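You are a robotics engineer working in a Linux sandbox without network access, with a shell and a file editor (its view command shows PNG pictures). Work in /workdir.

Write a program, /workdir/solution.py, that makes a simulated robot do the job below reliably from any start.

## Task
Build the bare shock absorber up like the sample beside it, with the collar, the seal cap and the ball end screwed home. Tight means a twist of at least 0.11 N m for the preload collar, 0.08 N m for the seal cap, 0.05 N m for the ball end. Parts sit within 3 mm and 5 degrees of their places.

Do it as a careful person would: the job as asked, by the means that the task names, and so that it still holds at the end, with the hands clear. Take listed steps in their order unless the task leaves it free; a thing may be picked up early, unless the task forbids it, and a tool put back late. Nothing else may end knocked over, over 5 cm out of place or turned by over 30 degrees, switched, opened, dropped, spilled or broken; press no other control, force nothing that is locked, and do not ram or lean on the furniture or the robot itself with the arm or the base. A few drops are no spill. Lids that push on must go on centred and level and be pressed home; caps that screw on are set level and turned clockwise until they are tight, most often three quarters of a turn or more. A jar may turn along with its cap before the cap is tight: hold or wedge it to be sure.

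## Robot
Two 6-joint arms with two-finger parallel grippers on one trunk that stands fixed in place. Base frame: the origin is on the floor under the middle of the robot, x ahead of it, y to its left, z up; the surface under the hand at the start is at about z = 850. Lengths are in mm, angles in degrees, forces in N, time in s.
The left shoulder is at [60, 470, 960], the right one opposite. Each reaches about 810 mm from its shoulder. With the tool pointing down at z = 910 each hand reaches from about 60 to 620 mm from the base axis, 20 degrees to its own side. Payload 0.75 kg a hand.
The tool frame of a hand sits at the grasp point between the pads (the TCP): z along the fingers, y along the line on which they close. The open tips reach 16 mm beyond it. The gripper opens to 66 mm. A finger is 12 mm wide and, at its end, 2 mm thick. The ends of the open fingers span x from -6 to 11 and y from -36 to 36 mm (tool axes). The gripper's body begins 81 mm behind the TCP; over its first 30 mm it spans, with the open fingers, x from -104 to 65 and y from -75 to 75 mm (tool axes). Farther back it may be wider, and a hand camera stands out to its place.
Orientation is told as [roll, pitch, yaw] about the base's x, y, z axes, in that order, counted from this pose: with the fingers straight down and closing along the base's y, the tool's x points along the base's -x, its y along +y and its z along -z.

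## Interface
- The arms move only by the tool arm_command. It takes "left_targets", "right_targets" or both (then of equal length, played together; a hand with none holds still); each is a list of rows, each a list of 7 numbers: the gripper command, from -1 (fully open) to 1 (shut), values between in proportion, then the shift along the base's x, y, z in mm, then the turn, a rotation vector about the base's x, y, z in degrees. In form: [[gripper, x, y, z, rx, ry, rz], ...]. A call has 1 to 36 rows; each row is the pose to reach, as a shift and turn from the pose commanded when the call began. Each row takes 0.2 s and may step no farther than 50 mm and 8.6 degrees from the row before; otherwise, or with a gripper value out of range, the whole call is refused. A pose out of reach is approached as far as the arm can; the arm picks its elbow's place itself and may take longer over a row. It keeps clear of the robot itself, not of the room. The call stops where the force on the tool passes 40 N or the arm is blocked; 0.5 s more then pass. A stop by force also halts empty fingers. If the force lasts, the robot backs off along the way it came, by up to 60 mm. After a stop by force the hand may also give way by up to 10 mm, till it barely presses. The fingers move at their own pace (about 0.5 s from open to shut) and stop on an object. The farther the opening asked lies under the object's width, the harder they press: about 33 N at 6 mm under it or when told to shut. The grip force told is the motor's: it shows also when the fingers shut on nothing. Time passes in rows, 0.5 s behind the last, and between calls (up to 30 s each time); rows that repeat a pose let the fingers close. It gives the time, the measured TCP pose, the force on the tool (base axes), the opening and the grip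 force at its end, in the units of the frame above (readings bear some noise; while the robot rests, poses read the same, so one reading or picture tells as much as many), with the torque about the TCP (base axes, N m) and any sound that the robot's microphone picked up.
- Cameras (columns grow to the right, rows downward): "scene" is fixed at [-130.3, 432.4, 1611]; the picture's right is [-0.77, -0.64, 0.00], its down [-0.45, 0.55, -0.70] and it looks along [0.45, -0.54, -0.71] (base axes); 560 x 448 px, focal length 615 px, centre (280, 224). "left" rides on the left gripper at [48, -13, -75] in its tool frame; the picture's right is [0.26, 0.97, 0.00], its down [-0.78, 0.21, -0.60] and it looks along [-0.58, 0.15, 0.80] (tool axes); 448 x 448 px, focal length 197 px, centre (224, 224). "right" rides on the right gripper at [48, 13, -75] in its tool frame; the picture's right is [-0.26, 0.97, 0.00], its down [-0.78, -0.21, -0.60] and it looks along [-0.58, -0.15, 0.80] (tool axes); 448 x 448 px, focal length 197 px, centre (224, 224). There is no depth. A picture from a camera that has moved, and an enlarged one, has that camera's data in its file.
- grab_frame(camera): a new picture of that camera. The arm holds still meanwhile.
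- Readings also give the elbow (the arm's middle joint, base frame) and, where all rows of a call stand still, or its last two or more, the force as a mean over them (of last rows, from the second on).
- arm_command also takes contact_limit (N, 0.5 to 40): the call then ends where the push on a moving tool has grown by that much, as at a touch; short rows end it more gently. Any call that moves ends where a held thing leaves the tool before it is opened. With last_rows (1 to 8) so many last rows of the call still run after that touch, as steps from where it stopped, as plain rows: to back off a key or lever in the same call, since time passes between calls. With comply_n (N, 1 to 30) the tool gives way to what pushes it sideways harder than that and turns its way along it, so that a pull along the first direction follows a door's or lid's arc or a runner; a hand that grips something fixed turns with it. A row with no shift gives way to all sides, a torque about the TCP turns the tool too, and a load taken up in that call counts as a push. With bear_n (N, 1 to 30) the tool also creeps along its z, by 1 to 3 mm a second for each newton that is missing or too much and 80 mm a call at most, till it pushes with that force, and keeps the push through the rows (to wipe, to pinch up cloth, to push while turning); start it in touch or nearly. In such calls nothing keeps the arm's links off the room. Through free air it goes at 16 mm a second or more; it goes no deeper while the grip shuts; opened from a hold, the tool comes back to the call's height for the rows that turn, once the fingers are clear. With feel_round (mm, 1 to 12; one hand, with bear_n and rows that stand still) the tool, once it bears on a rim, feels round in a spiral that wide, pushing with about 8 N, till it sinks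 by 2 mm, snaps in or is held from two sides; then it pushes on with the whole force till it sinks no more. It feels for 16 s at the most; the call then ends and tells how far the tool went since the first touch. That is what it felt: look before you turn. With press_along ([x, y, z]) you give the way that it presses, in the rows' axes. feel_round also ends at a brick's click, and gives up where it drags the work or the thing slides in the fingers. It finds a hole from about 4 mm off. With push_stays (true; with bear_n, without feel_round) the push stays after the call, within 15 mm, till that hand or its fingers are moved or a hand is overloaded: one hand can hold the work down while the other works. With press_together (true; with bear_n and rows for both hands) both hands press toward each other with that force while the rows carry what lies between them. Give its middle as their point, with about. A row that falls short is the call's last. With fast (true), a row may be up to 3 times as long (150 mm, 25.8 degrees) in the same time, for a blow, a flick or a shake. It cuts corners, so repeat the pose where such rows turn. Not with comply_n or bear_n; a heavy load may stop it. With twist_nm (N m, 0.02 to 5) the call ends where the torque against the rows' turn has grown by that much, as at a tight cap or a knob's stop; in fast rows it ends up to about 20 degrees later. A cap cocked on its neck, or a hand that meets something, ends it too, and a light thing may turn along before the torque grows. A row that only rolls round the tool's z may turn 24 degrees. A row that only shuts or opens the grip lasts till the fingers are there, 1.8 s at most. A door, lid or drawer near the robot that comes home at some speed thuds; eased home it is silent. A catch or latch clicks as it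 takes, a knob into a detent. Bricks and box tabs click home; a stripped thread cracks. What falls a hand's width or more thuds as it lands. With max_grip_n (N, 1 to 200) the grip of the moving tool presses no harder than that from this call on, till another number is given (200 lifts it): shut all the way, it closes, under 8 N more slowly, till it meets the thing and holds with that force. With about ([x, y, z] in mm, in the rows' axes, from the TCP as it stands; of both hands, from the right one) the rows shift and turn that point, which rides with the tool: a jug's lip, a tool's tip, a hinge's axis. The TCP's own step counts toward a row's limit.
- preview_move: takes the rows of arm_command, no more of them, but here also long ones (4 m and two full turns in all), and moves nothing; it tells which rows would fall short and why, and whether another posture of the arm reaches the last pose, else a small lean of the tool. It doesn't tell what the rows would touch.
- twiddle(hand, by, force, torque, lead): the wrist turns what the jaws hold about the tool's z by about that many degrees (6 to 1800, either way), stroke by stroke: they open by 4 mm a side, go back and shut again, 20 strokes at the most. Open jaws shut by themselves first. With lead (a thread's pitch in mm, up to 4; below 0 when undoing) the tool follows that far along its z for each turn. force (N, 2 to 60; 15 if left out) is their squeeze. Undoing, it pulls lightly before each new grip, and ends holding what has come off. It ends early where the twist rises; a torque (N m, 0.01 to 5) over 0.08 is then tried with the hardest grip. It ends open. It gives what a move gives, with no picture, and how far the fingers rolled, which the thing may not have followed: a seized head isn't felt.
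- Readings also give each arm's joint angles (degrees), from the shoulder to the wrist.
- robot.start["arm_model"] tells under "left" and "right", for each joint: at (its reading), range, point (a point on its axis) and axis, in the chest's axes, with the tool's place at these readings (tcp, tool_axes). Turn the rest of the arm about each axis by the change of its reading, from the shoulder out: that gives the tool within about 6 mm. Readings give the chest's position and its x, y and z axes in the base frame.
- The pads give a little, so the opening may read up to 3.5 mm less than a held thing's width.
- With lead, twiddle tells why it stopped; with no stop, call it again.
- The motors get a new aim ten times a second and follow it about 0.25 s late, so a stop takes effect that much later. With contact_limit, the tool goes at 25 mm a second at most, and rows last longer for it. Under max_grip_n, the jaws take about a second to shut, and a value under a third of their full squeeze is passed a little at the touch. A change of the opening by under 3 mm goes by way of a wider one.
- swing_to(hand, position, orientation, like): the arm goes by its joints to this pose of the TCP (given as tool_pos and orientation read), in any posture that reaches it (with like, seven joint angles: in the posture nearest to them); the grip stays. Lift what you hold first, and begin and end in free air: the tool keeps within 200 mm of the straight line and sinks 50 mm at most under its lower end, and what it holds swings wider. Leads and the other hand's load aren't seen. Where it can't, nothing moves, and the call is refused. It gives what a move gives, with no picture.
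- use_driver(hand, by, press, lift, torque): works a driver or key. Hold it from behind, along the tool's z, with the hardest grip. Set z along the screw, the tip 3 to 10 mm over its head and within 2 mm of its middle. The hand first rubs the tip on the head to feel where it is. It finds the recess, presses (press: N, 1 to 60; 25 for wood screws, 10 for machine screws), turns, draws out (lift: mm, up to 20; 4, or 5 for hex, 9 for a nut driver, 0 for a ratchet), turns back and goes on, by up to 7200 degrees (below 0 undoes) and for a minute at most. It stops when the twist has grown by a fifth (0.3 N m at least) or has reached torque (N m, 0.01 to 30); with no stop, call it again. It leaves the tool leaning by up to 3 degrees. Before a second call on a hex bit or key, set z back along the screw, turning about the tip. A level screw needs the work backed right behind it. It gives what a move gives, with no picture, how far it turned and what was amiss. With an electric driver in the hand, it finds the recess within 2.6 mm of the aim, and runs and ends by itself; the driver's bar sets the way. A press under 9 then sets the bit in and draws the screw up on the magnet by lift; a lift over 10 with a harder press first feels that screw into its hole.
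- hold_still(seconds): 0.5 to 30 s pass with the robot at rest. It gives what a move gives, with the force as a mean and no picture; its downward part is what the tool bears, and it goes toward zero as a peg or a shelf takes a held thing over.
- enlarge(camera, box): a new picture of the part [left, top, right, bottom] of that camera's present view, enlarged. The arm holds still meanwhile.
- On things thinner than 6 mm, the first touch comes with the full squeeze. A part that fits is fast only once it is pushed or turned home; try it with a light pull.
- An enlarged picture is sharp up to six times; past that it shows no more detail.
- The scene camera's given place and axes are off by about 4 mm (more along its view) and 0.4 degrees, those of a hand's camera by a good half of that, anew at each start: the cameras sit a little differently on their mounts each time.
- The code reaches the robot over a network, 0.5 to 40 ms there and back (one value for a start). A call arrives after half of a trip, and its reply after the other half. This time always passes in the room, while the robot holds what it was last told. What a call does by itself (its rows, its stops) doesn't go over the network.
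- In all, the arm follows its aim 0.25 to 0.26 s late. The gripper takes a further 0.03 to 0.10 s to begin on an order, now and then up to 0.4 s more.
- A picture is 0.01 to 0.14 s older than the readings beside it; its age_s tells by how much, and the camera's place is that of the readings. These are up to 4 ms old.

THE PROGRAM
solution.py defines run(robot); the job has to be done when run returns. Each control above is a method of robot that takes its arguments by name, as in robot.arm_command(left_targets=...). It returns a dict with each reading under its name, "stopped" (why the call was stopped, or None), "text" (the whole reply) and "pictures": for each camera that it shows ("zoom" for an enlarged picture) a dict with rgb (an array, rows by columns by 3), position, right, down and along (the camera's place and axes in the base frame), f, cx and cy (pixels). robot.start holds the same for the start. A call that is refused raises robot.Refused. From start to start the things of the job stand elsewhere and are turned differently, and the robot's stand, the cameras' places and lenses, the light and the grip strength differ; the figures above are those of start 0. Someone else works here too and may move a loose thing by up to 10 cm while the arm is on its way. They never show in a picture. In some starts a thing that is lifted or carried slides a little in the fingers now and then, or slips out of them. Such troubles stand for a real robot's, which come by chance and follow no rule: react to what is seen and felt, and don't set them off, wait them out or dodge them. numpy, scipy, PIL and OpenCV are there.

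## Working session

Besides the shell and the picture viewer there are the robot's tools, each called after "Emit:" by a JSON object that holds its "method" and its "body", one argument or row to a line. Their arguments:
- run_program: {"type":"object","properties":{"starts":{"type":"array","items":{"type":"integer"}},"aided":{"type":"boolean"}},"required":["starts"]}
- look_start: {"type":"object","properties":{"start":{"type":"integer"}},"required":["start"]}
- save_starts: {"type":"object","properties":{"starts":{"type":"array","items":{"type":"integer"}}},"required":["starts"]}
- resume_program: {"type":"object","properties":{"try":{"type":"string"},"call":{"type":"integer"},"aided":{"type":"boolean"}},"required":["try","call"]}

Start 0 reads:
clock: 0.0
left_tool_pos: [312.4, 166.5, 1119.8]
left_orientation: [0.9, 0.7, -0.2]
left_force: [-0.3, -0.7, -0.4]
left_wrist_torque: [-0.01, 0.03, 0.01]
left_width: 66.1
left_grip_force: 0.0
left_joint angles: [50.2, 9.4, 0.0, 66.5, 0.0, 105.3, 50.0]
left_elbow: [129.0, 387.0, 1245.9]
right_tool_pos: [271.3, -99.7, 1119.6]
right_orientation: [-1.1, 0.7, 0.3]
right_force: [-0.4, -0.9, 0.1]
right_wrist_torque: [0.01, -0.02, -0.02]
right_width: 66.1
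right_grip_force: 0.0
right_joint angles: [60.3, 17.0, 0.0, 55.6, 0.1, 108.7, 59.9]
right_elbow: [132.1, -344.1, 1230.0]
chest position: [-0.0, 0.1, 960.0]
chest axes: [[1.0, 0.0, 0.0], [0.0, 1.0, 0.0], [0.0, 0.0, 1.0]]
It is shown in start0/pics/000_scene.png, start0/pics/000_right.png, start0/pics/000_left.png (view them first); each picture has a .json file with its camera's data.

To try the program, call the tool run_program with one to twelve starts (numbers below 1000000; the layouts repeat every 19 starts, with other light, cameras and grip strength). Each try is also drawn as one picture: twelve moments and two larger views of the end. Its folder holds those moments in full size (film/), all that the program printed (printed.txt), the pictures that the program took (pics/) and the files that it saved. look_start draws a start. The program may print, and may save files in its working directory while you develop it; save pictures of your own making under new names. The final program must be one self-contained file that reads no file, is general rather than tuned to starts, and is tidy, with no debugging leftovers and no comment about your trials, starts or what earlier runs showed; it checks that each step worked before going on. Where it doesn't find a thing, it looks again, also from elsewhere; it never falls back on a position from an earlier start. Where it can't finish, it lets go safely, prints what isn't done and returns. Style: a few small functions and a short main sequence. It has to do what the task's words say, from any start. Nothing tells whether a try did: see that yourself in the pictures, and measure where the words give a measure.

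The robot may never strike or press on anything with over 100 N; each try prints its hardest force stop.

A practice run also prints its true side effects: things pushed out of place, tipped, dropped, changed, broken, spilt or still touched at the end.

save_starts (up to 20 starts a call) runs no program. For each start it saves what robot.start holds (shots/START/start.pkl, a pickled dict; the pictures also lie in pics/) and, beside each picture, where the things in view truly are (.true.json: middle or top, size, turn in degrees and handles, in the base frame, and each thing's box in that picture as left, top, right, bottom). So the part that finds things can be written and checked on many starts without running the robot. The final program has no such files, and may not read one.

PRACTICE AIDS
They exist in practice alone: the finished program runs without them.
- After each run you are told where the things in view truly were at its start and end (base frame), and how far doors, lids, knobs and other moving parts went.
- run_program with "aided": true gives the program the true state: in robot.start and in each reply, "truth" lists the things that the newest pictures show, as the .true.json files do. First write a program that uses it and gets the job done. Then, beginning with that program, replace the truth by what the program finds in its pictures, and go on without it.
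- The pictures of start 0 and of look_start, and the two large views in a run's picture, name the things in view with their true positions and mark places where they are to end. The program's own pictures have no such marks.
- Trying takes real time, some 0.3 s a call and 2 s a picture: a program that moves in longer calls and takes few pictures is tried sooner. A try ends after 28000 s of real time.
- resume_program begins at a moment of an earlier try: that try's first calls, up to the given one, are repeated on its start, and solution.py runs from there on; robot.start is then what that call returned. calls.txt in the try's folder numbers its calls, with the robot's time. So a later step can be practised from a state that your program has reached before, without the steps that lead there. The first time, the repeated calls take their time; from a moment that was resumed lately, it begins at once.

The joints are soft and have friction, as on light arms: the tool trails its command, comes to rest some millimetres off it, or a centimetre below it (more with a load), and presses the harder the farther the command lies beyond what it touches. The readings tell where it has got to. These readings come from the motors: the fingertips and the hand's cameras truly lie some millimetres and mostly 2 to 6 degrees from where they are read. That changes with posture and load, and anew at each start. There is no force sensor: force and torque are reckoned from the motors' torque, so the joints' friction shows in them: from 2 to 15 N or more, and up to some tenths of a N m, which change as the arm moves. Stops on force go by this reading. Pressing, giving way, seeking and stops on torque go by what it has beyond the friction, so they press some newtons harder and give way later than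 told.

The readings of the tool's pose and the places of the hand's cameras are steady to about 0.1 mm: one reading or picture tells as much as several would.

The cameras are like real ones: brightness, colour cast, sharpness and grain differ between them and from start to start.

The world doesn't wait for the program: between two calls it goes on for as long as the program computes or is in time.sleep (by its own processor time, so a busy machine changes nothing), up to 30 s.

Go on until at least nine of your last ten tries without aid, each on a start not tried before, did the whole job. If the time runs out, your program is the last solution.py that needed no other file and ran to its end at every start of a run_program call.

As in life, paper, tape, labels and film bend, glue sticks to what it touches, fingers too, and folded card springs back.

```bash
cd /workdir; ls -laR . | head -50; cat start0/pics/*.json; nproc; free -g; python3 -c "import cv2, scipy, numpy; print(cv2.__version__, scipy.__version__, numpy.__version__)"
```

```text
.:
total 16
drwxr-xr-x  4 agent agent 4096 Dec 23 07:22 .
drwxr-xr-x 22 root  root  4096 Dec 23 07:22 ..
drwxr-xr-x  2 agent agent 4096 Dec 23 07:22 pics
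drwxr-xr-x  3 agent agent 4096 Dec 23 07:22 start0

./pics:
total 8
drwxr-xr-x 2 agent agent 4096 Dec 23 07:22 .
drwxr-xr-x 4 agent agent 4096 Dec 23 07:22 ..

./start0:
total 12
drwxr-xr-x 3 agent agent 4096 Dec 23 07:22 .
drwxr-xr-x 4 agent agent 4096 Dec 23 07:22 ..
drwxr-xr-x 2 agent agent 4096 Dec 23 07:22 pics

./start0/pics:
total 1040
drwxr-xr-x 2 agent agent   4096 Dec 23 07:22 .
drwxr-xr-x 3 agent agent   4096 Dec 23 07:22 ..
-rw-r--r-- 1 agent agent    196 Jan  1  1970 000_left.json
-rw-r--r-- 1 agent agent 315987 Jan  1  1970 000_left.png
-rw-r--r-- 1 agent agent    198 Jan  1  1970 000_right.json
-rw-r--r-- 1 agent agent 277864 Jan  1  1970 000_right.png
-rw-r--r-- 1 agent agent    197 Jan  1  1970 000_scene.json
-rw-r--r-- 1 agent agent 445443 Jan  1  1970 000_scene.png
{"position": [266.1, 152.5, 1194.4], "right": [-0.2539, 0.9671, 0.0183], "down": [0.7836, 0.1945, 0.5901], "along": [0.5671, 0.1642, -0.8071], "f": 196.8, "cx": 224.0, "cy": 224.0, "age_s": 0.045}{"position": [224.0, -86.0, 1194.5], "right": [0.2492, 0.9682, -0.0206], "down": [0.7837, -0.1892, 0.5917], "along": [0.5689, -0.1635, -0.8059], "f": 196.8, "cx": 224.0, "cy": 224.0, "age_s": 0.047}{"position": [-130.3, 432.4, 1611.0], "right": [-0.7718, -0.6359, 0.0], "down": [-0.4529, 0.5496, -0.702], "along": [0.4464, -0.5418, -0.7121], "f": 615.4, "cx": 280.0, "cy": 224.0, "age_s": 0.094}2
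               total        used        free      shared  buff/cache   available
Mem:               3           0           3           0           0           3
Swap:              0           0           0
4.12.0 1.16.1 2.3.5
```

View /workdir/start0/pics/000_scene.png

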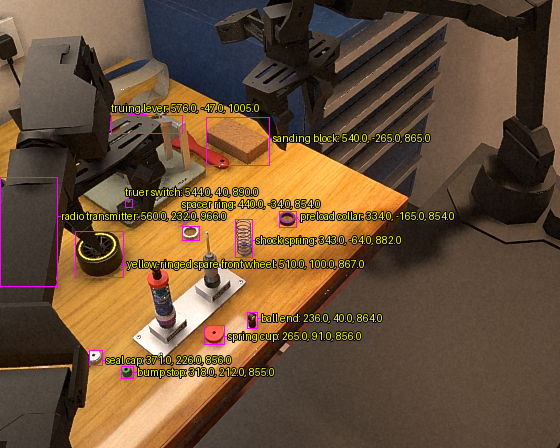

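View /workdir/start0/pics/000_right.png

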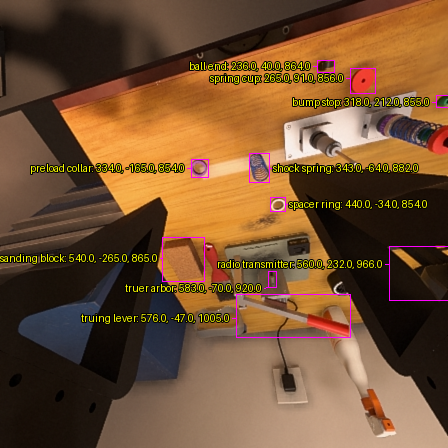

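View /workdir/start0/pics/000_left.png

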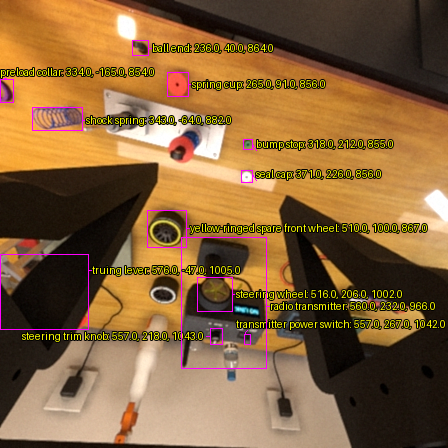

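Emit:
{"method": "save_starts", "body": {
  "starts": [0,1,2,3,4,5,6,7,8,9,10,11,12,13,14,15,16,17,18]
}}

```text
shots/0: start.pkl, pics/000_scene.true.json, pics/000_right.true.json, pics/000_left.true.json
shots/1: start.pkl, pics/000_scene.true.json, pics/000_right.true.json, pics/000_left.true.json
shots/2: start.pkl, pics/000_scene.true.json, pics/000_right.true.json, pics/000_left.true.json
shots/3: start.pkl, pics/000_scene.true.json, pics/000_right.true.json, pics/000_left.true.json
shots/4: start.pkl, pics/000_scene.true.json, pics/000_right.true.json, pics/000_left.true.json
shots/5: start.pkl, pics/000_scene.true.json, pics/000_right.true.json, pics/000_left.true.json
shots/6: start.pkl, pics/000_scene.true.json, pics/000_right.true.json, pics/000_left.true.json
shots/7: start.pkl, pics/000_scene.true.json, pics/000_right.true.json, pics/000_left.true.json
shots/8: start.pkl, pics/000_scene.true.json, pics/000_right.true.json, pics/000_left.true.json
shots/9: start.pkl, pics/000_scene.true.json, pics/000_right.true.json, pics/000_left.true.json
shots/10: start.pkl, pics/000_scene.true.json, pics/000_right.true.json, pics/000_left.true.json
shots/11: start.pkl, pics/000_scene.true.json, pics/000_right.true.json, pics/000_left.true.json
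shots/12: start.pkl, pics/000_scene.true.json, pics/000_right.true.json, pics/000_left.true.json
shots/13: start.pkl, pics/000_scene.true.json, pics/000_right.true.json, pics/000_left.true.json
shots/14: start.pkl, pics/000_scene.true.json, pics/000_right.true.json, pics/000_left.true.json
shots/15: start.pkl, pics/000_scene.true.json, pics/000_right.true.json, pics/000_left.true.json
shots/16: start.pkl, pics/000_scene.true.json, pics/000_right.true.json, pics/000_left.true.json
shots/17: start.pkl, pics/000_scene.true.json, pics/000_right.true.json, pics/000_left.true.json
shots/18: start.pkl, pics/000_scene.true.json, pics/000_right.true.json, pics/000_left.true.json
```

Emit:
{"method": "look_start", "body": {
  "start": 1
}}

```text
clock: 0.0
left_tool_pos: [326.0, 263.3, 1120.6]
left_orientation: [0.7, 0.9, -0.1]
left_force: [0.4, 0.4, 0.7]
left_wrist_torque: [0.02, -0.02, 0.03]
left_width: 66.1
left_grip_force: 0.0
left_joint angles: [37.8, -2.5, 0.0, 81.3, 0.0, 102.3, 37.7]
left_elbow: [97.1, 442.0, 1262.1]
right_tool_pos: [285.7, -41.4, 1118.4]
right_orientation: [-1.0, 0.6, 0.4]
right_force: [0.4, 0.8, -0.3]
right_wrist_torque: [-0.01, 0.01, -0.02]
right_width: 66.1
right_grip_force: 0.1
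right_joint angles: [62.2, 40.8, 0.0, 14.7, 0.1, 125.6, 61.8]
right_elbow: [172.1, -257.0, 1148.1]
chest position: [-0.2, -0.1, 960.1]
chest axes: [[1.0, -0.0002, 0.0], [0.0002, 1.0, 0.0], [0.0, 0.0, 1.0]]
pictures: runs/002_start1/pics/000_scene.png, runs/002_start1/pics/000_right.png, runs/002_start1/pics/000_left.png
```

```bash
cd /workdir; ls . shots/0 shots/0/pics runs/*; for c in scene left right; do python3 -m json.tool --compact shots/0/pics/000_$c.true.json; echo; done; python3 -c "
import pickle
s=pickle.load(open('shots/0/start.pkl','rb'))
for k,v in s.items():
    if k=='pictures':
        for c,p in v.items(): print(c,{a:(b if a!='rgb' else b.shape) for a,b in p.items()})
    else: print(k,repr(v))
"
```

```text
.:
pics
runs
shots
start0

runs/002_start1:
pics

shots/0:
pics
start.pkl

shots/0/pics:
000_left.json
000_left.png
000_left.true.json
000_right.json
000_right.png
000_right.true.json
000_scene.json
000_scene.png
000_scene.true.json
{"time_s":0.0,"things":[{"name":"bump stop","centre":[318.0,212.0,855.0],"size":[13.0,13.0,11.0],"yaw":-156.0,"tilt":0,"foot_top_z":[850.0,861.0],"box":[121,366,133,378]},{"name":"spacer ring","centre":[440.0,-34.0,854.0],"size":[27.0,27.0,8.0],"yaw":-117.0,"tilt":0,"foot_top_z":[850.0,858.0],"box":[182,226,199,240]},{"name":"shock spring","centre":[343.0,-64.0,882.0],"size":[24.0,24.0,65.0],"yaw":111.0,"tilt":0,"foot_top_z":[850.0,915.0],"box":[235,219,252,257]},{"name":"spring cup","centre":[265.0,91.0,856.0],"size":[27.0,27.0,12.0],"yaw":45.0,"tilt":0,"foot_top_z":[850.0,862.0],"box":[204,325,224,344]},{"name":"preload collar","centre":[334.0,-165.0,854.0],"size":[28.0,28.0,9.0],"yaw":-164.0,"tilt":0,"foot_top_z":[850.0,859.0],"box":[279,211,296,227]},{"name":"seal cap","centre":[371.0,226.0,856.0],"size":[19.0,19.0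,12.0],"yaw":-62.0,"tilt":0,"foot_top_z":[850.0,861.0],"box":[89,350,102,365]},{"name":"ball end","centre":[236.0,40.0,864.0],"size":[14.0,11.0,28.0],"yaw":-93.0,"tilt":0,"foot_top_z":[850.0,878.0],"box":[247,312,257,328]},{"name":"steering wheel","centre":[516.0,206.0,1002.0],"handles":[[515.0,206.0,1002.0]],"moves":"turns","axis":[1.0,0.0,0.0],"pivot":[530.0,206.0,1002.0],"now":0.0,"shut_open":[0.0,35.0]},{"name":"steering trim knob","centre":[557.0,218.0,1043.0],"handles":[[557.0,218.0,1045.0]],"moves":"turns","axis":[0.0,0.0,-1.0],"pivot":[557.0,218.0,1036.0],"now":-0.0,"shut_open":[-90.0,90.0]},{"name":"transmitter power switch","centre":[557.0,267.0,1042.0],"handles":[[557.0,267.0,1043.0]],"moves":"slides","axis":[0.0,-1.0,0.0],"now":0.0,"shut_open":[0.0,8.0]},{"name":"radio transmitter","centre":[560.0,232.0,966.0],"size":[134.0,76.0,232.0],"yaw":-90.0,"tilt":0,"foot_top_z":[850.0,1082.0],"box":[0,177,57,286]},{"name":"truing lever","centre":[576.0,-47.0,1005.0],"handles":[[576.0,3.0,1030.0]],"moves":"turns","axis":[-1.0,0.0,0.0],"pivot":[576.0,-140.0,963.0],"now":-0.0,"shut_open":[0.0,28.0],"box":[111,115,182,133]},{"name":"yellow-ringed spare front wheel","centre":[510.0,100.0,867.0],"size":[69.0,69.0,35.0],"yaw":-90.0,"tilt":0,"foot_top_z":[850.0,885.0],"box":[75,231,123,277]},{"name":"truer switch","centre":[544.0,4.0,890.0],"handles":[[544.0,4.0,891.0]],"moves":"slides","axis":[0.0,-1.0,0.0],"now":0.0,"shut_open":[0.0,12.0],"box":[125,199,132,207]},{"name":"truer arbor","centre":[583.0,-70.0,920.0],"moves":"turns","axis":[-1.0,0.0,0.0],"pivot":[569.0,-70.0,920.0],"now":-0.0,"shut_open":[0.0,360.0]},{"name":"sanding block","centre":[540.0,-265.0,865.0],"size":[110.0,62.0,30.0],"yaw":0.0,"tilt":0,"foot_top_z":[850.0,880.0],"box":[206,117,269,165]}]}

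{"time_s":0.0,"things":[{"name":"bump stop","centre":[318.0,212.0,855.0],"size":[13.0,13.0,11.0],"yaw":-156.0,"tilt":0,"foot_top_z":[850.0,861.0],"box":[243,139,252,149]},{"name":"spacer ring","centre":[440.0,-34.0,854.0],"size":[27.0,27.0,8.0],"yaw":-117.0,"tilt":0,"foot_top_z":[850.0,858.0]},{"name":"shock spring","centre":[343.0,-64.0,882.0],"size":[24.0,24.0,65.0],"yaw":111.0,"tilt":0,"foot_top_z":[850.0,915.0],"box":[32,107,82,130]},{"name":"spring cup","centre":[265.0,91.0,856.0],"size":[27.0,27.0,12.0],"yaw":45.0,"tilt":0,"foot_top_z":[850.0,862.0],"box":[167,72,188,96]},{"name":"preload collar","centre":[334.0,-165.0,854.0],"size":[28.0,28.0,9.0],"yaw":-164.0,"tilt":0,"foot_top_z":[850.0,859.0],"box":[0,79,13,102]},{"name":"seal cap","centre":[371.0,226.0,856.0],"size":[19.0,19.0,12.0],"yaw":-62.0,"tilt":0,"foot_top_z":[850.0,861.0],"box":[241,170,252,182]},{"name":"ball end","centre":[236.0,40.0,864.0],"size":[14.0,11.0,28.0],"yaw":-93.0,"tilt":0,"foot_top_z":[850.0,878.0],"box":[132,40,148,55]},{"name":"steering wheel","centre":[516.0,206.0,1002.0],"handles":[[515.0,206.0,1002.0]],"moves":"turns","axis":[1.0,0.0,0.0],"pivot":[530.0,206.0,1002.0],"now":0.0,"shut_open":[0.0,35.0],"box":[197,277,232,311]},{"name":"steering trim knob","centre":[557.0,218.0,1043.0],"handles":[[557.0,218.0,1045.0]],"moves":"turns","axis":[0.0,0.0,-1.0],"pivot":[557.0,218.0,1036.0],"now":-0.0,"shut_open":[-90.0,90.0],"box":[210,328,222,344]},{"name":"transmitter power switch","centre":[557.0,267.0,1042.0],"handles":[[557.0,267.0,1043.0]],"moves":"slides","axis":[0.0,-1.0,0.0],"now":0.0,"shut_open":[0.0,8.0],"box":[244,334,250,344]},{"name":"radio transmitter","centre":[560.0,232.0,966.0],"size":[134.0,76.0,232.0],"yaw":-90.0,"tilt":0,"foot_top_z":[850.0,1082.0],"box":[181,237,266,368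]},{"name":"truing lever","centre":[576.0,-47.0,1005.0],"handles":[[576.0,3.0,1030.0]],"moves":"turns","axis":[-1.0,0.0,0.0],"pivot":[576.0,-140.0,963.0],"now":-0.0,"shut_open":[0.0,28.0],"box":[0,254,88,329]},{"name":"yellow-ringed spare front wheel","centre":[510.0,100.0,867.0],"size":[69.0,69.0,35.0],"yaw":-90.0,"tilt":0,"foot_top_z":[850.0,885.0],"box":[147,210,186,247]},{"name":"truer switch","centre":[544.0,4.0,890.0],"handles":[[544.0,4.0,891.0]],"moves":"slides","axis":[0.0,-1.0,0.0],"now":0.0,"shut_open":[0.0,12.0]},{"name":"truer arbor","centre":[583.0,-70.0,920.0],"moves":"turns","axis":[-1.0,0.0,0.0],"pivot":[569.0,-70.0,920.0],"now":-0.0,"shut_open":[0.0,360.0]},{"name":"sanding block","centre":[540.0,-265.0,865.0],"size":[110.0,62.0,30.0],"yaw":0.0,"tilt":0,"foot_top_z":[850.0,880.0]}]}

{"time_s":0.0,"things":[{"name":"bump stop","centre":[318.0,212.0,855.0],"size":[13.0,13.0,11.0],"yaw":-156.0,"tilt":0,"foot_top_z":[850.0,861.0],"box":[436,95,448,107]},{"name":"spacer ring","centre":[440.0,-34.0,854.0],"size":[27.0,27.0,8.0],"yaw":-117.0,"tilt":0,"foot_top_z":[850.0,858.0],"box":[270,197,285,211]},{"name":"shock spring","centre":[343.0,-64.0,882.0],"size":[24.0,24.0,65.0],"yaw":111.0,"tilt":0,"foot_top_z":[850.0,915.0],"box":[249,153,269,182]},{"name":"spring cup","centre":[265.0,91.0,856.0],"size":[27.0,27.0,12.0],"yaw":45.0,"tilt":0,"foot_top_z":[850.0,862.0],"box":[350,68,375,93]},{"name":"preload collar","centre":[334.0,-165.0,854.0],"size":[28.0,28.0,9.0],"yaw":-164.0,"tilt":0,"foot_top_z":[850.0,859.0],"box":[191,159,208,177]},{"name":"seal cap","centre":[371.0,226.0,856.0],"size":[19.0,19.0,12.0],"yaw":-62.0,"tilt":0,"foot_top_z":[850.0,861.0]},{"name":"ball end","centre":[236.0,40.0,864.0],"size":[14.0,11.0,28.0],"yaw":-93.0,"tilt":0,"foot_top_z":[850.0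,878.0],"box":[317,60,334,72]},{"name":"steering wheel","centre":[516.0,206.0,1002.0],"handles":[[515.0,206.0,1002.0]],"moves":"turns","axis":[1.0,0.0,0.0],"pivot":[530.0,206.0,1002.0],"now":0.0,"shut_open":[0.0,35.0]},{"name":"steering trim knob","centre":[557.0,218.0,1043.0],"handles":[[557.0,218.0,1045.0]],"moves":"turns","axis":[0.0,0.0,-1.0],"pivot":[557.0,218.0,1036.0],"now":-0.0,"shut_open":[-90.0,90.0]},{"name":"transmitter power switch","centre":[557.0,267.0,1042.0],"handles":[[557.0,267.0,1043.0]],"moves":"slides","axis":[0.0,-1.0,0.0],"now":0.0,"shut_open":[0.0,8.0]},{"name":"radio transmitter","centre":[560.0,232.0,966.0],"size":[134.0,76.0,232.0],"yaw":-90.0,"tilt":0,"foot_top_z":[850.0,1082.0],"box":[389,246,448,300]},{"name":"truing lever","centre":[576.0,-47.0,1005.0],"handles":[[576.0,3.0,1030.0]],"moves":"turns","axis":[-1.0,0.0,0.0],"pivot":[576.0,-140.0,963.0],"now":-0.0,"shut_open":[0.0,28.0],"box":[236,294,350,337]},{"name":"yellow-ringed spare front wheel","centre":[510.0,100.0,867.0],"size":[69.0,69.0,35.0],"yaw":-90.0,"tilt":0,"foot_top_z":[850.0,885.0]},{"name":"truer switch","centre":[544.0,4.0,890.0],"handles":[[544.0,4.0,891.0]],"moves":"slides","axis":[0.0,-1.0,0.0],"now":0.0,"shut_open":[0.0,12.0]},{"name":"truer arbor","centre":[583.0,-70.0,920.0],"moves":"turns","axis":[-1.0,0.0,0.0],"pivot":[569.0,-70.0,920.0],"now":-0.0,"shut_open":[0.0,360.0],"box":[268,271,276,287]},{"name":"sanding block","centre":[540.0,-265.0,865.0],"size":[110.0,62.0,30.0],"yaw":0.0,"tilt":0,"foot_top_z":[850.0,880.0],"box":[162,237,204,281]}]}

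stopped None
text 'clock: 0.0\nleft_tool_pos: [312.4, 166.5, 1119.8]\nleft_orientation: [0.9, 0.7, -0.2]\nleft_force: [-0.3, -0.7, -0.4]\nleft_wrist_torque: [-0.01, 0.03, 0.01]\nleft_width: 66.1\nleft_grip_force: 0.0\nleft_joint angles: [50.2, 9.4, 0.0, 66.5, 0.0, 105.3, 50.0]\nleft_elbow: [129.0, 387.0, 1245.9]\nright_tool_pos: [271.3, -99.7, 1119.6]\nright_orientation: [-1.1, 0.7, 0.3]\nright_force: [-0.4, -0.9, 0.1]\nright_wrist_torque: [0.01, -0.02, -0.02]\nright_width: 66.1\nright_grip_force: 0.0\nright_joint angles: [60.3, 17.0, 0.0, 55.6, 0.1, 108.7, 59.9]\nright_elbow: [132.1, -344.1, 1230.0]\nchest position: [-0.0, 0.1, 960.0]\nchest axes: [[1.0, 0.0, 0.0], [0.0, 1.0, 0.0], [0.0, 0.0, 1.0]]'
clock 0.0
left_tool_pos [312.4, 166.5, 1119.8]
left_orientation [0.9, 0.7, -0.2]
left_force [-0.3, -0.7, -0.4]
left_wrist_torque [-0.01, 0.03, 0.01]
left_width 66.1
left_grip_force 0.0
left_joint angles [50.2, 9.4, 0.0, 66.5, 0.0, 105.3, 50.0]
left_elbow [129.0, 387.0, 1245.9]
right_tool_pos [271.3, -99.7, 1119.6]
right_orientation [-1.1, 0.7, 0.3]
right_force [-0.4, -0.9, 0.1]
right_wrist_torque [0.01, -0.02, -0.02]
right_width 66.1
right_grip_force 0.0
right_joint angles [60.3, 17.0, 0.0, 55.6, 0.1, 108.7, 59.9]
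right_elbow [132.1, -344.1, 1230.0]
chest position [-0.0, 0.1, 960.0]
chest axes [[1.0, 0.0, 0.0], [0.0, 1.0, 0.0], [0.0, 0.0, 1.0]]
scene {'position': array([-130.3,  432.4, 1611. ]), 'right': array([-0.7718, -0.6359,  0.    ]), 'down': array([-0.4529,  0.5496, -0.702 ]), 'along': array([ 0.4464, -0.5418, -0.7121]), 'f': 615.4, 'cx': 280.0, 'cy': 224.0, 'age_s': 0.094, 'rgb': (448, 560, 3)}
right {'position': array([ 224. ,  -86. , 1194.5]), 'right': array([ 0.2492,  0.9682, -0.0206]), 'down': array([ 0.7837, -0.1892,  0.5917]), 'along': array([ 0.5689, -0.1635, -0.8059]), 'f': 196.8, 'cx': 224.0, 'cy': 224.0, 'age_s': 0.047, 'rgb': (448, 448, 3)}
left {'position': array([ 266.1,  152.5, 1194.4]), 'right': array([-0.2539,  0.9671,  0.0183]), 'down': array([0.7836, 0.1945, 0.5901]), 'along': array([ 0.5671,  0.1642, -0.8071]), 'f': 196.8, 'cx': 224.0, 'cy': 224.0, 'age_s': 0.045, 'rgb': (448, 448, 3)}
arm_model {'left': {'at': [50.24, 9.41, 0.0, 66.45, 0.05, 105.3, 50.05], 'range': [[-175.0, 175.0], [-104.0, 70.0], [0.0, 0.0], [2.0, 178.0], [-175.0, 175.0], [-105.0, 126.0], [-175.0, 175.0]], 'point': [[60.0, 470.0, -48.0], [60.0, 470.0, 0.0], [60.0, 470.0, 0.0], [128.9, 387.1, 286.2], [253.0, 238.0, 335.1], [315.0, 163.5, 359.5], [313.6, 165.1, 254.8]], 'axis': [[0.0, 0.0, -1.0], [0.7688, 0.6395, 0.0], [0.0, 0.0, 0.0], [0.7688, 0.6395, 0.0], [-0.6202, 0.7455, -0.2443], [0.7689, 0.6394, -0.0008], [0.0136, -0.0151, 0.9998]], 'slides': [False, False, False, False, False, False, False], 'tcp': [312.4, 166.5, 159.8], 'tool_axes': [[-0.9999, 0.0027, 0.0128], [0.0029, 0.9999, 0.0151], [-0.0128, 0.0151, -0.9998]]}, 'right': {'at': [60.28, 16.99, 0.0, 55.63, 0.07, 108.67, 59.91], 'range': [[-175.0, 175.0], [-104.0, 70.0], [0.0, 0.0], [2.0, 178.0], [-175.0, 175.0], [-105.0, 126.0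], [-175.0, 175.0]], 'point': [[60.0, -470.0, -48.1], [60.0, -470.0, 0.0], [60.0, -470.0, 0.0], [131.7, -344.4, 269.5], [226.3, -178.7, 329.3], [273.7, -95.8, 359.1], [272.4, -97.8, 254.4]], 'axis': [[0.0, 0.0, 1.0], [-0.8684, 0.4958, 0.0], [0.0, 0.0, 0.0], [-0.8684, 0.4958, 0.0], [0.4732, 0.8288, 0.2988], [-0.8686, 0.4955, 0.0012], [-0.0122, -0.0189, -0.9997]], 'slides': [False, False, False, False, False, False, False], 'tcp': [271.3, -99.6, 159.5], 'tool_axes': [[-0.9999, -0.0058, 0.0115], [-0.006, 0.9998, -0.0188], [-0.0114, -0.0189, -0.9998]]}}
```

View /workdir/runs/002_start1/pics/000_scene.png

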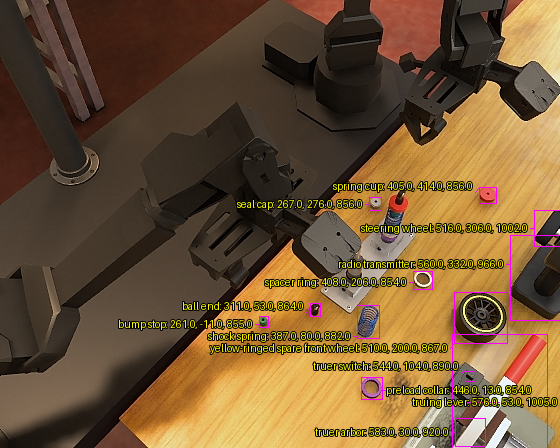

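```bash
cd /workdir; mkdir -p dev; cat > dev/mont.py <<'E'
import pickle, json, numpy as np, cv2
names=["bump stop","spacer ring","shock spring","spring cup","preload collar","seal cap","ball end"]
for cam in ['scene','left','right']:
    ims=[]
    for s in range(19):
        st=pickle.load(open(f'shots/{s}/start.pkl','rb'))
        im=st['pictures'][cam]['rgb'][:,:,::-1].copy()
        cv2.putText(im,str(s),(5,25),0,1,(0,255,0),2)
        ims.append(im)
    ims.append(np.zeros_like(ims[0]))
    for k in range(2):
        sub=ims[k*10:k*10+10]+[np.zeros_like(ims[0])]*2
        cv2.imwrite(f'dev/m_{cam}_{k}.png',np.vstack([np.hstack(sub[i*4:i*4+4]) for i in range(3)]))
allnames=set()
for s in range(19):
    st=pickle.load(open(f'shots/{s}/start.pkl','rb'))
    T={}
    for cam in ['scene','left','right']:
        for t in json.load(open(f'shots/{s}/pics/000_{cam}.true.json'))['things']:
            T[t['name']]=t
    allnames|=set(T)
    print(s,'L',st['left_tool_pos'],'R',st['right_tool_pos'],'cam',st['pictures']['scene']['position'],st['pictures']['scene']['f'],st['pictures']['left']['f'],st['pictures']['right']['f'], st['arm_model']['left']['point'][1])
    print('   ',[(n[:8],T[n]['centre'],T[n]['size'],T[n]['tilt']) if n in T else None for n in names])
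print(allnames)
E
python3 dev/mont.py
```

```text
0 L [312.4, 166.5, 1119.8] R [271.3, -99.7, 1119.6] cam [-130.3  432.4 1611. ] 615.4 196.8 196.8 [60.0, 470.0, 0.0]
    [('bump sto', [318.0, 212.0, 855.0], [13.0, 13.0, 11.0], 0), ('spacer r', [440.0, -34.0, 854.0], [27.0, 27.0, 8.0], 0), ('shock sp', [343.0, -64.0, 882.0], [24.0, 24.0, 65.0], 0), ('spring c', [265.0, 91.0, 856.0], [27.0, 27.0, 12.0], 0), ('preload ', [334.0, -165.0, 854.0], [28.0, 28.0, 9.0], 0), ('seal cap', [371.0, 226.0, 856.0], [19.0, 19.0, 12.0], 0), ('ball end', [236.0, 40.0, 864.0], [14.0, 11.0, 28.0], 0)]
1 L [326.0, 263.3, 1120.6] R [285.7, -41.4, 1118.4] cam [ 503.9 -254.2 1695.1] 585.2 196.8 196.8 [60.0, 470.0, 0.0]
    [('bump sto', [261.0, -11.0, 855.0], [13.0, 13.0, 11.0], 0), ('spacer r', [408.0, 206.0, 854.0], [27.0, 27.0, 8.0], 0), ('shock sp', [387.0, 80.0, 882.0], [24.0, 24.0, 65.0], 0), ('spring c', [405.0, 414.0, 856.0], [27.0, 27.0, 12.0], 0), ('preload ', [446.0, 13.0, 854.0], [28.0, 28.0, 9.0], 0), ('seal cap', [267.0, 276.0, 856.0], [19.0, 19.0, 12.0], 0), ('ball end', [311.0, 53.0, 864.0], [14.0, 11.0, 28.0], 0)]
2 L [295.4, 195.8, 1120.5] R [271.4, -100.4, 1119.5] cam [-155.8 -449.  1477.5] 615.4 196.8 196.8 [60.0, 470.0, 0.0]
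    [('bump sto', [258.0, -80.0, 855.0], [13.0, 13.0, 11.0], 0), ('spacer r', [257.0, 258.0, 854.0], [27.0, 27.0, 8.0], 0), ('shock sp', [430.0, 165.0, 882.0], [24.0, 24.0, 65.0], 0), ('spring c', [347.0, 25.0, 856.0], [27.0, 27.0, 12.0], 0), ('preload ', [346.0, -62.0, 854.0], [28.0, 28.0, 9.0], 0), ('seal cap', [350.0, 365.0, 856.0], [19.0, 19.0, 12.0], 0), ('ball end', [227.0, -26.0, 864.0], [14.0, 11.0, 28.0], 0)]
3 L [284.3, 212.0, 1120.7] R [275.1, -87.7, 1119.2] cam [ 557.4  787.5 2018.3] 615.4 196.8 196.8 [60.0, 470.0, 0.0]
    [('bump sto', [292.0, -98.0, 855.0], [13.0, 13.0, 11.0], 0), ('spacer r', [373.0, 448.0, 854.0], [27.0, 27.0, 8.0], 0), ('shock sp', [250.0, 54.0, 882.0], [24.0, 24.0, 65.0], 0), ('spring c', [299.0, 343.0, 856.0], [27.0, 27.0, 12.0], 0), ('preload ', [400.0, 158.0, 854.0], [28.0, 28.0, 9.0], 0), ('seal cap', [381.0, 309.0, 856.0], [19.0, 19.0, 12.0], 0), ('ball end', [409.0, -56.0, 864.0], [14.0, 11.0, 28.0], 0)]
4 L [305.7, 179.5, 1153.8] R [280.9, -68.7, 1119.0] cam [ 563.7 -446.5 1496. ] 541.6 196.8 196.8 [60.0, 470.0, 0.0]
    [('bump sto', [404.0, 86.0, 855.0], [13.0, 13.0, 11.0], 0), ('spacer r', [320.0, 29.0, 854.0], [27.0, 27.0, 8.0], 0), ('shock sp', [308.0, -33.0, 882.0], [24.0, 24.0, 65.0], 0), ('spring c', [409.0, 239.0, 856.0], [27.0, 27.0, 12.0], 0), ('preload ', [454.0, 24.0, 854.0], [28.0, 28.0, 9.0], 0), ('seal cap', [453.0, 115.0, 856.0], [19.0, 19.0, 12.0], 0), ('ball end', [345.0, -75.0, 864.0], [14.0, 11.0, 28.0], 0)]
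5 L [259.3, 130.2, 1119.9] R [273.2, -95.5, 1119.0] cam [ 729.7 -413.8 1477.6] 552.1 196.8 196.8 [60.0, 470.0, 0.0]
    [('bump sto', [370.0, 137.0, 855.0], [13.0, 13.0, 11.0], 0), ('spacer r', [515.0, 176.0, 854.0], [27.0, 27.0, 8.0], 0), ('shock sp', [461.0, -78.0, 882.0], [24.0, 24.0, 65.0], 0), ('spring c', [358.0, 342.0, 856.0], [27.0, 27.0, 12.0], 0), ('preload ', [553.0, 18.0, 854.0], [28.0, 28.0, 9.0], 0), ('seal cap', [505.0, 222.0, 856.0], [19.0, 19.0, 12.0], 0), ('ball end', [349.0, 15.0, 864.0], [14.0, 11.0, 28.0], 0)]
6 L [302.4, 184.4, 1120.0] R [283.2, -57.7, 1118.9] cam [ 226.4  790.6 1557.2] 564.3 196.8 196.8 [60.0, 470.0, 0.0]
    [('bump sto', [436.0, 125.0, 855.0], [13.0, 13.0, 11.0], 0), ('spacer r', [373.0, 342.0, 854.0], [27.0, 27.0, 8.0], 0), ('shock sp', [423.0, -44.0, 882.0], [24.0, 24.0, 65.0], 0), ('spring c', [429.0, 381.0, 856.0], [27.0, 27.0, 12.0], 0), ('preload ', [314.0, 42.0, 854.0], [28.0, 28.0, 9.0], 0), ('seal cap', [446.0, 70.0, 856.0], [19.0, 19.0, 12.0], 0), ('ball end', [250.0, 98.0, 864.0], [14.0, 11.0, 28.0], 0)]
7 L [300.3, 469.8, 1156.3] R [325.7, -301.1, 1173.8] cam [ 303.7  669.6 1704.6] 615.4 196.8 196.8 [60.0, 470.0, 0.0]
    [('bump sto', [468.0, -220.0, 855.0], [13.0, 13.0, 11.0], 0), ('spacer r', [360.0, 100.0, 854.0], [27.0, 27.0, 8.0], 0), ('shock sp', [431.0, -125.0, 882.0], [24.0, 24.0, 65.0], 0), ('spring c', [398.0, 155.0, 856.0], [27.0, 27.0, 12.0], 0), ('preload ', [477.0, -111.0, 854.0], [28.0, 28.0, 9.0], 0), ('seal cap', [447.0, -52.0, 856.0], [19.0, 19.0, 12.0], 0), ('ball end', [315.0, -40.0, 864.0], [14.0, 11.0, 28.0], 0)]
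8 L [306.1, 179.0, 1120.3] R [278.9, -77.8, 1118.8] cam [-277.1  499.1 1525.1] 615.4 196.8 196.8 [60.0, 470.0, 0.0]
    [('bump sto', [233.0, 177.0, 855.0], [13.0, 13.0, 11.0], 0), ('spacer r', [403.0, 104.0, 854.0], [27.0, 27.0, 8.0], 0), ('shock sp', [446.0, -188.0, 882.0], [24.0, 24.0, 65.0], 0), ('spring c', [346.0, 236.0, 856.0], [27.0, 27.0, 12.0], 0), ('preload ', [244.0, 79.0, 854.0], [28.0, 28.0, 9.0], 0), ('seal cap', [333.0, 335.0, 856.0], [19.0, 19.0, 12.0], 0), ('ball end', [300.0, 176.0, 864.0], [14.0, 11.0, 28.0], 0)]
9 L [359.8, 421.3, 1121.3] R [300.4, -469.8, 1156.3] cam [ 812.  -435.8 1669.2] 615.4 196.8 196.8 [60.0, 470.0, 0.0]
    [('bump sto', [397.0, 284.0, 855.0], [13.0, 13.0, 11.0], 0), ('spacer r', [484.0, 315.0, 854.0], [27.0, 27.0, 8.0], 0), ('shock sp', [283.0, 75.0, 882.0], [24.0, 24.0, 65.0], 0), ('spring c', [349.0, 255.0, 856.0], [27.0, 27.0, 12.0], 0), ('preload ', [475.0, 200.0, 854.0], [28.0, 28.0, 9.0], 0), ('seal cap', [438.0, 96.0, 856.0], [19.0, 19.0, 12.0], 0), ('ball end', [296.0, 145.0, 864.0], [14.0, 11.0, 28.0], 0)]
10 L [258.7, 131.8, 1120.0] R [282.7, -60.2, 1118.8] cam [ 301.8  614.5 1709.9] 527.4 196.8 196.8 [60.0, 470.0, 0.0]
    [('bump sto', [326.0, -75.0, 855.0], [13.0, 13.0, 11.0], 0), ('spacer r', [436.0, 383.0, 854.0], [27.0, 27.0, 8.0], 0), ('shock sp', [411.0, -2.0, 882.0], [24.0, 24.0, 65.0], 0), ('spring c', [458.0, 227.0, 856.0], [27.0, 27.0, 12.0], 0), ('preload ', [503.0, 46.0, 854.0], [28.0, 28.0, 9.0], 0), ('seal cap', [374.0, 366.0, 856.0], [19.0, 19.0, 12.0], 0), ('ball end', [296.0, 121.0, 864.0], [14.0, 11.0, 28.0], 0)]
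11 L [258.6, 132.6, 1120.1] R [268.5, -107.4, 1119.4] cam [ 761.7 -657.5 1785.3] 615.4 196.8 196.8 [60.0, 470.0, 0.0]
    [('bump sto', [303.0, 253.0, 855.0], [13.0, 13.0, 11.0], 0), ('spacer r', [251.0, 158.0, 854.0], [27.0, 27.0, 8.0], 0), ('shock sp', [362.0, -180.0, 882.0], [24.0, 24.0, 65.0], 0), ('spring c', [299.0, 329.0, 856.0], [27.0, 27.0, 12.0], 0), ('preload ', [407.0, -21.0, 854.0], [28.0, 28.0, 9.0], 0), ('seal cap', [401.0, 125.0, 856.0], [19.0, 19.0, 12.0], 0), ('ball end', [241.0, 25.0, 864.0], [14.0, 11.0, 28.0], 0)]
12 L [267.8, 109.8, 1119.2] R [277.1, -80.9, 1118.6] cam [ 597.5 -465.1 1529.7] 544.8 196.8 196.8 [60.0, 470.0, 0.0]
    [('bump sto', [388.0, 15.0, 855.0], [13.0, 13.0, 11.0], 0), ('spacer r', [469.0, 303.0, 854.0], [27.0, 27.0, 8.0], 0), ('shock sp', [453.0, -90.0, 882.0], [24.0, 24.0, 65.0], 0), ('spring c', [359.0, 333.0, 856.0], [27.0, 27.0, 12.0], 0), ('preload ', [447.0, 0.0, 854.0], [28.0, 28.0, 9.0], 0), ('seal cap', [528.0, 294.0, 856.0], [19.0, 19.0, 12.0], 0), ('ball end', [460.0, 60.0, 864.0], [14.0, 11.0, 28.0], 0)]
13 L [339.6, 298.9, 1121.1] R [299.9, -470.2, 1155.8] cam [ 333.9 -924.3 1991.2] 615.4 196.8 196.8 [60.0, 470.0, 0.0]
    [('bump sto', [344.0, 183.0, 855.0], [13.0, 13.0, 11.0], 0), ('spacer r', [551.0, 25.0, 854.0], [27.0, 27.0, 8.0], 0), ('shock sp', [414.0, -116.0, 882.0], [24.0, 24.0, 65.0], 0), ('spring c', [420.0, 421.0, 856.0], [27.0, 27.0, 12.0], 0), ('preload ', [545.0, 120.0, 854.0], [28.0, 28.0, 9.0], 0), ('seal cap', [390.0, 300.0, 856.0], [19.0, 19.0, 12.0], 0), ('ball end', [341.0, 143.0, 864.0], [14.0, 11.0, 28.0], 0)]
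14 L [270.8, 102.6, 1119.3] R [313.1, -165.4, 1119.8] cam [ -27.5 -356.5 1675. ] 615.4 196.8 196.8 [60.0, 470.0, 0.0]
    [('bump sto', [320.0, 44.0, 855.0], [13.0, 13.0, 11.0], 0), ('spacer r', [366.0, 216.0, 854.0], [27.0, 27.0, 8.0], 0), ('shock sp', [347.0, -110.0, 882.0], [24.0, 24.0, 65.0], 0), ('spring c', [325.0, 133.0, 856.0], [27.0, 27.0, 12.0], 0), ('preload ', [443.0, 49.0, 854.0], [28.0, 28.0, 9.0], 0), ('seal cap', [498.0, 244.0, 856.0], [19.0, 19.0, 12.0], 0), ('ball end', [427.0, -81.0, 864.0], [14.0, 11.0, 28.0], 0)]
15 L [396.3, 469.6, 1115.4] R [332.0, -471.9, 1121.7] cam [-275.7 -334.8 1792.6] 518.1 196.8 196.8 [60.0, 470.0, 0.0]
    [('bump sto', [298.0, -103.0, 855.0], [13.0, 13.0, 11.0], 0), ('spacer r', [251.0, -198.0, 854.0], [27.0, 27.0, 8.0], 0), ('shock sp', [397.0, -178.0, 882.0], [24.0, 24.0, 65.0], 0), ('spring c', [390.0, -250.0, 856.0], [27.0, 27.0, 12.0], 0), ('preload ', [385.0, -333.0, 854.0], [28.0, 28.0, 9.0], 0), ('seal cap', [327.0, -352.0, 856.0], [19.0, 19.0, 12.0], 0), ('ball end', [252.0, -324.0, 864.0], [14.0, 11.0, 28.0], 0)]
16 L [285.8, 47.3, 1118.4] R [329.8, -258.5, 1120.9] cam [ 526.8  854.3 1861.2] 615.4 196.8 196.8 [60.0, 470.0, 0.0]
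    [('bump sto', [290.0, 71.0, 855.0], [13.0, 13.0, 11.0], 0), ('spacer r', [425.0, 304.0, 854.0], [27.0, 27.0, 8.0], 0), ('shock sp', [360.0, -146.0, 882.0], [24.0, 24.0, 65.0], 0), ('spring c', [493.0, -44.0, 856.0], [27.0, 27.0, 12.0], 0), ('preload ', [444.0, -99.0, 854.0], [28.0, 28.0, 9.0], 0), ('seal cap', [455.0, 99.0, 856.0], [19.0, 19.0, 12.0], 0), ('ball end', [317.0, -214.0, 864.0], [14.0, 11.0, 28.0], 0)]
17 L [284.6, 53.6, 1118.8] R [292.3, -199.8, 1142.6] cam [-133.9 -396.8 1574.6] 615.4 196.8 196.8 [60.0, 470.0, 0.0]
    [('bump sto', [301.0, -17.0, 855.0], [13.0, 13.0, 11.0], 0), ('spacer r', [319.0, 224.0, 854.0], [27.0, 27.0, 8.0], 0), ('shock sp', [449.0, -94.0, 882.0], [24.0, 24.0, 65.0], 0), ('spring c', [306.0, 326.0, 856.0], [27.0, 27.0, 12.0], 0), ('preload ', [397.0, -159.0, 854.0], [28.0, 28.0, 9.0], 0), ('seal cap', [476.0, 91.0, 856.0], [19.0, 19.0, 12.0], 0), ('ball end', [296.0, -135.0, 864.0], [14.0, 11.0, 28.0], 0)]
18 L [300.4, 187.6, 1120.3] R [283.2, -59.3, 1119.0] cam [ 868.7 -574.2 1762.7] 615.4 196.8 196.8 [60.0, 470.0, 0.0]
    [('bump sto', [459.0, 240.0, 855.0], [13.0, 13.0, 11.0], 0), ('spacer r', [310.0, 289.0, 854.0], [27.0, 27.0, 8.0], 0), ('shock sp', [428.0, -94.0, 882.0], [24.0, 24.0, 65.0], 0), ('spring c', [501.0, 126.0, 856.0], [27.0, 27.0, 12.0], 0), ('preload ', [480.0, -56.0, 854.0], [28.0, 28.0, 9.0], 0), ('seal cap', [349.0, 350.0, 856.0], [19.0, 19.0, 12.0], 0), ('ball end', [330.0, 28.0, 864.0], [14.0, 11.0, 28.0], 0)]
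{'throttle trigger', 'charging lead plug', 'preload collar', 'pack C connector', 'spacer ring', 'tyre truer', 'ball end', 'black charging lead', 'truer arbor', 'truing lever', 'steering wheel', 'spring cup', 'transmitter power switch', 'sanding block', 'battery pack', 'steering trim knob', 'shock spring', 'seal cap', 'red charging lead', 'truer switch', 'bump stop', 'hex driver', 'yellow-ringed spare front wheel', 'pack D connector', 'radio transmitter'}
```

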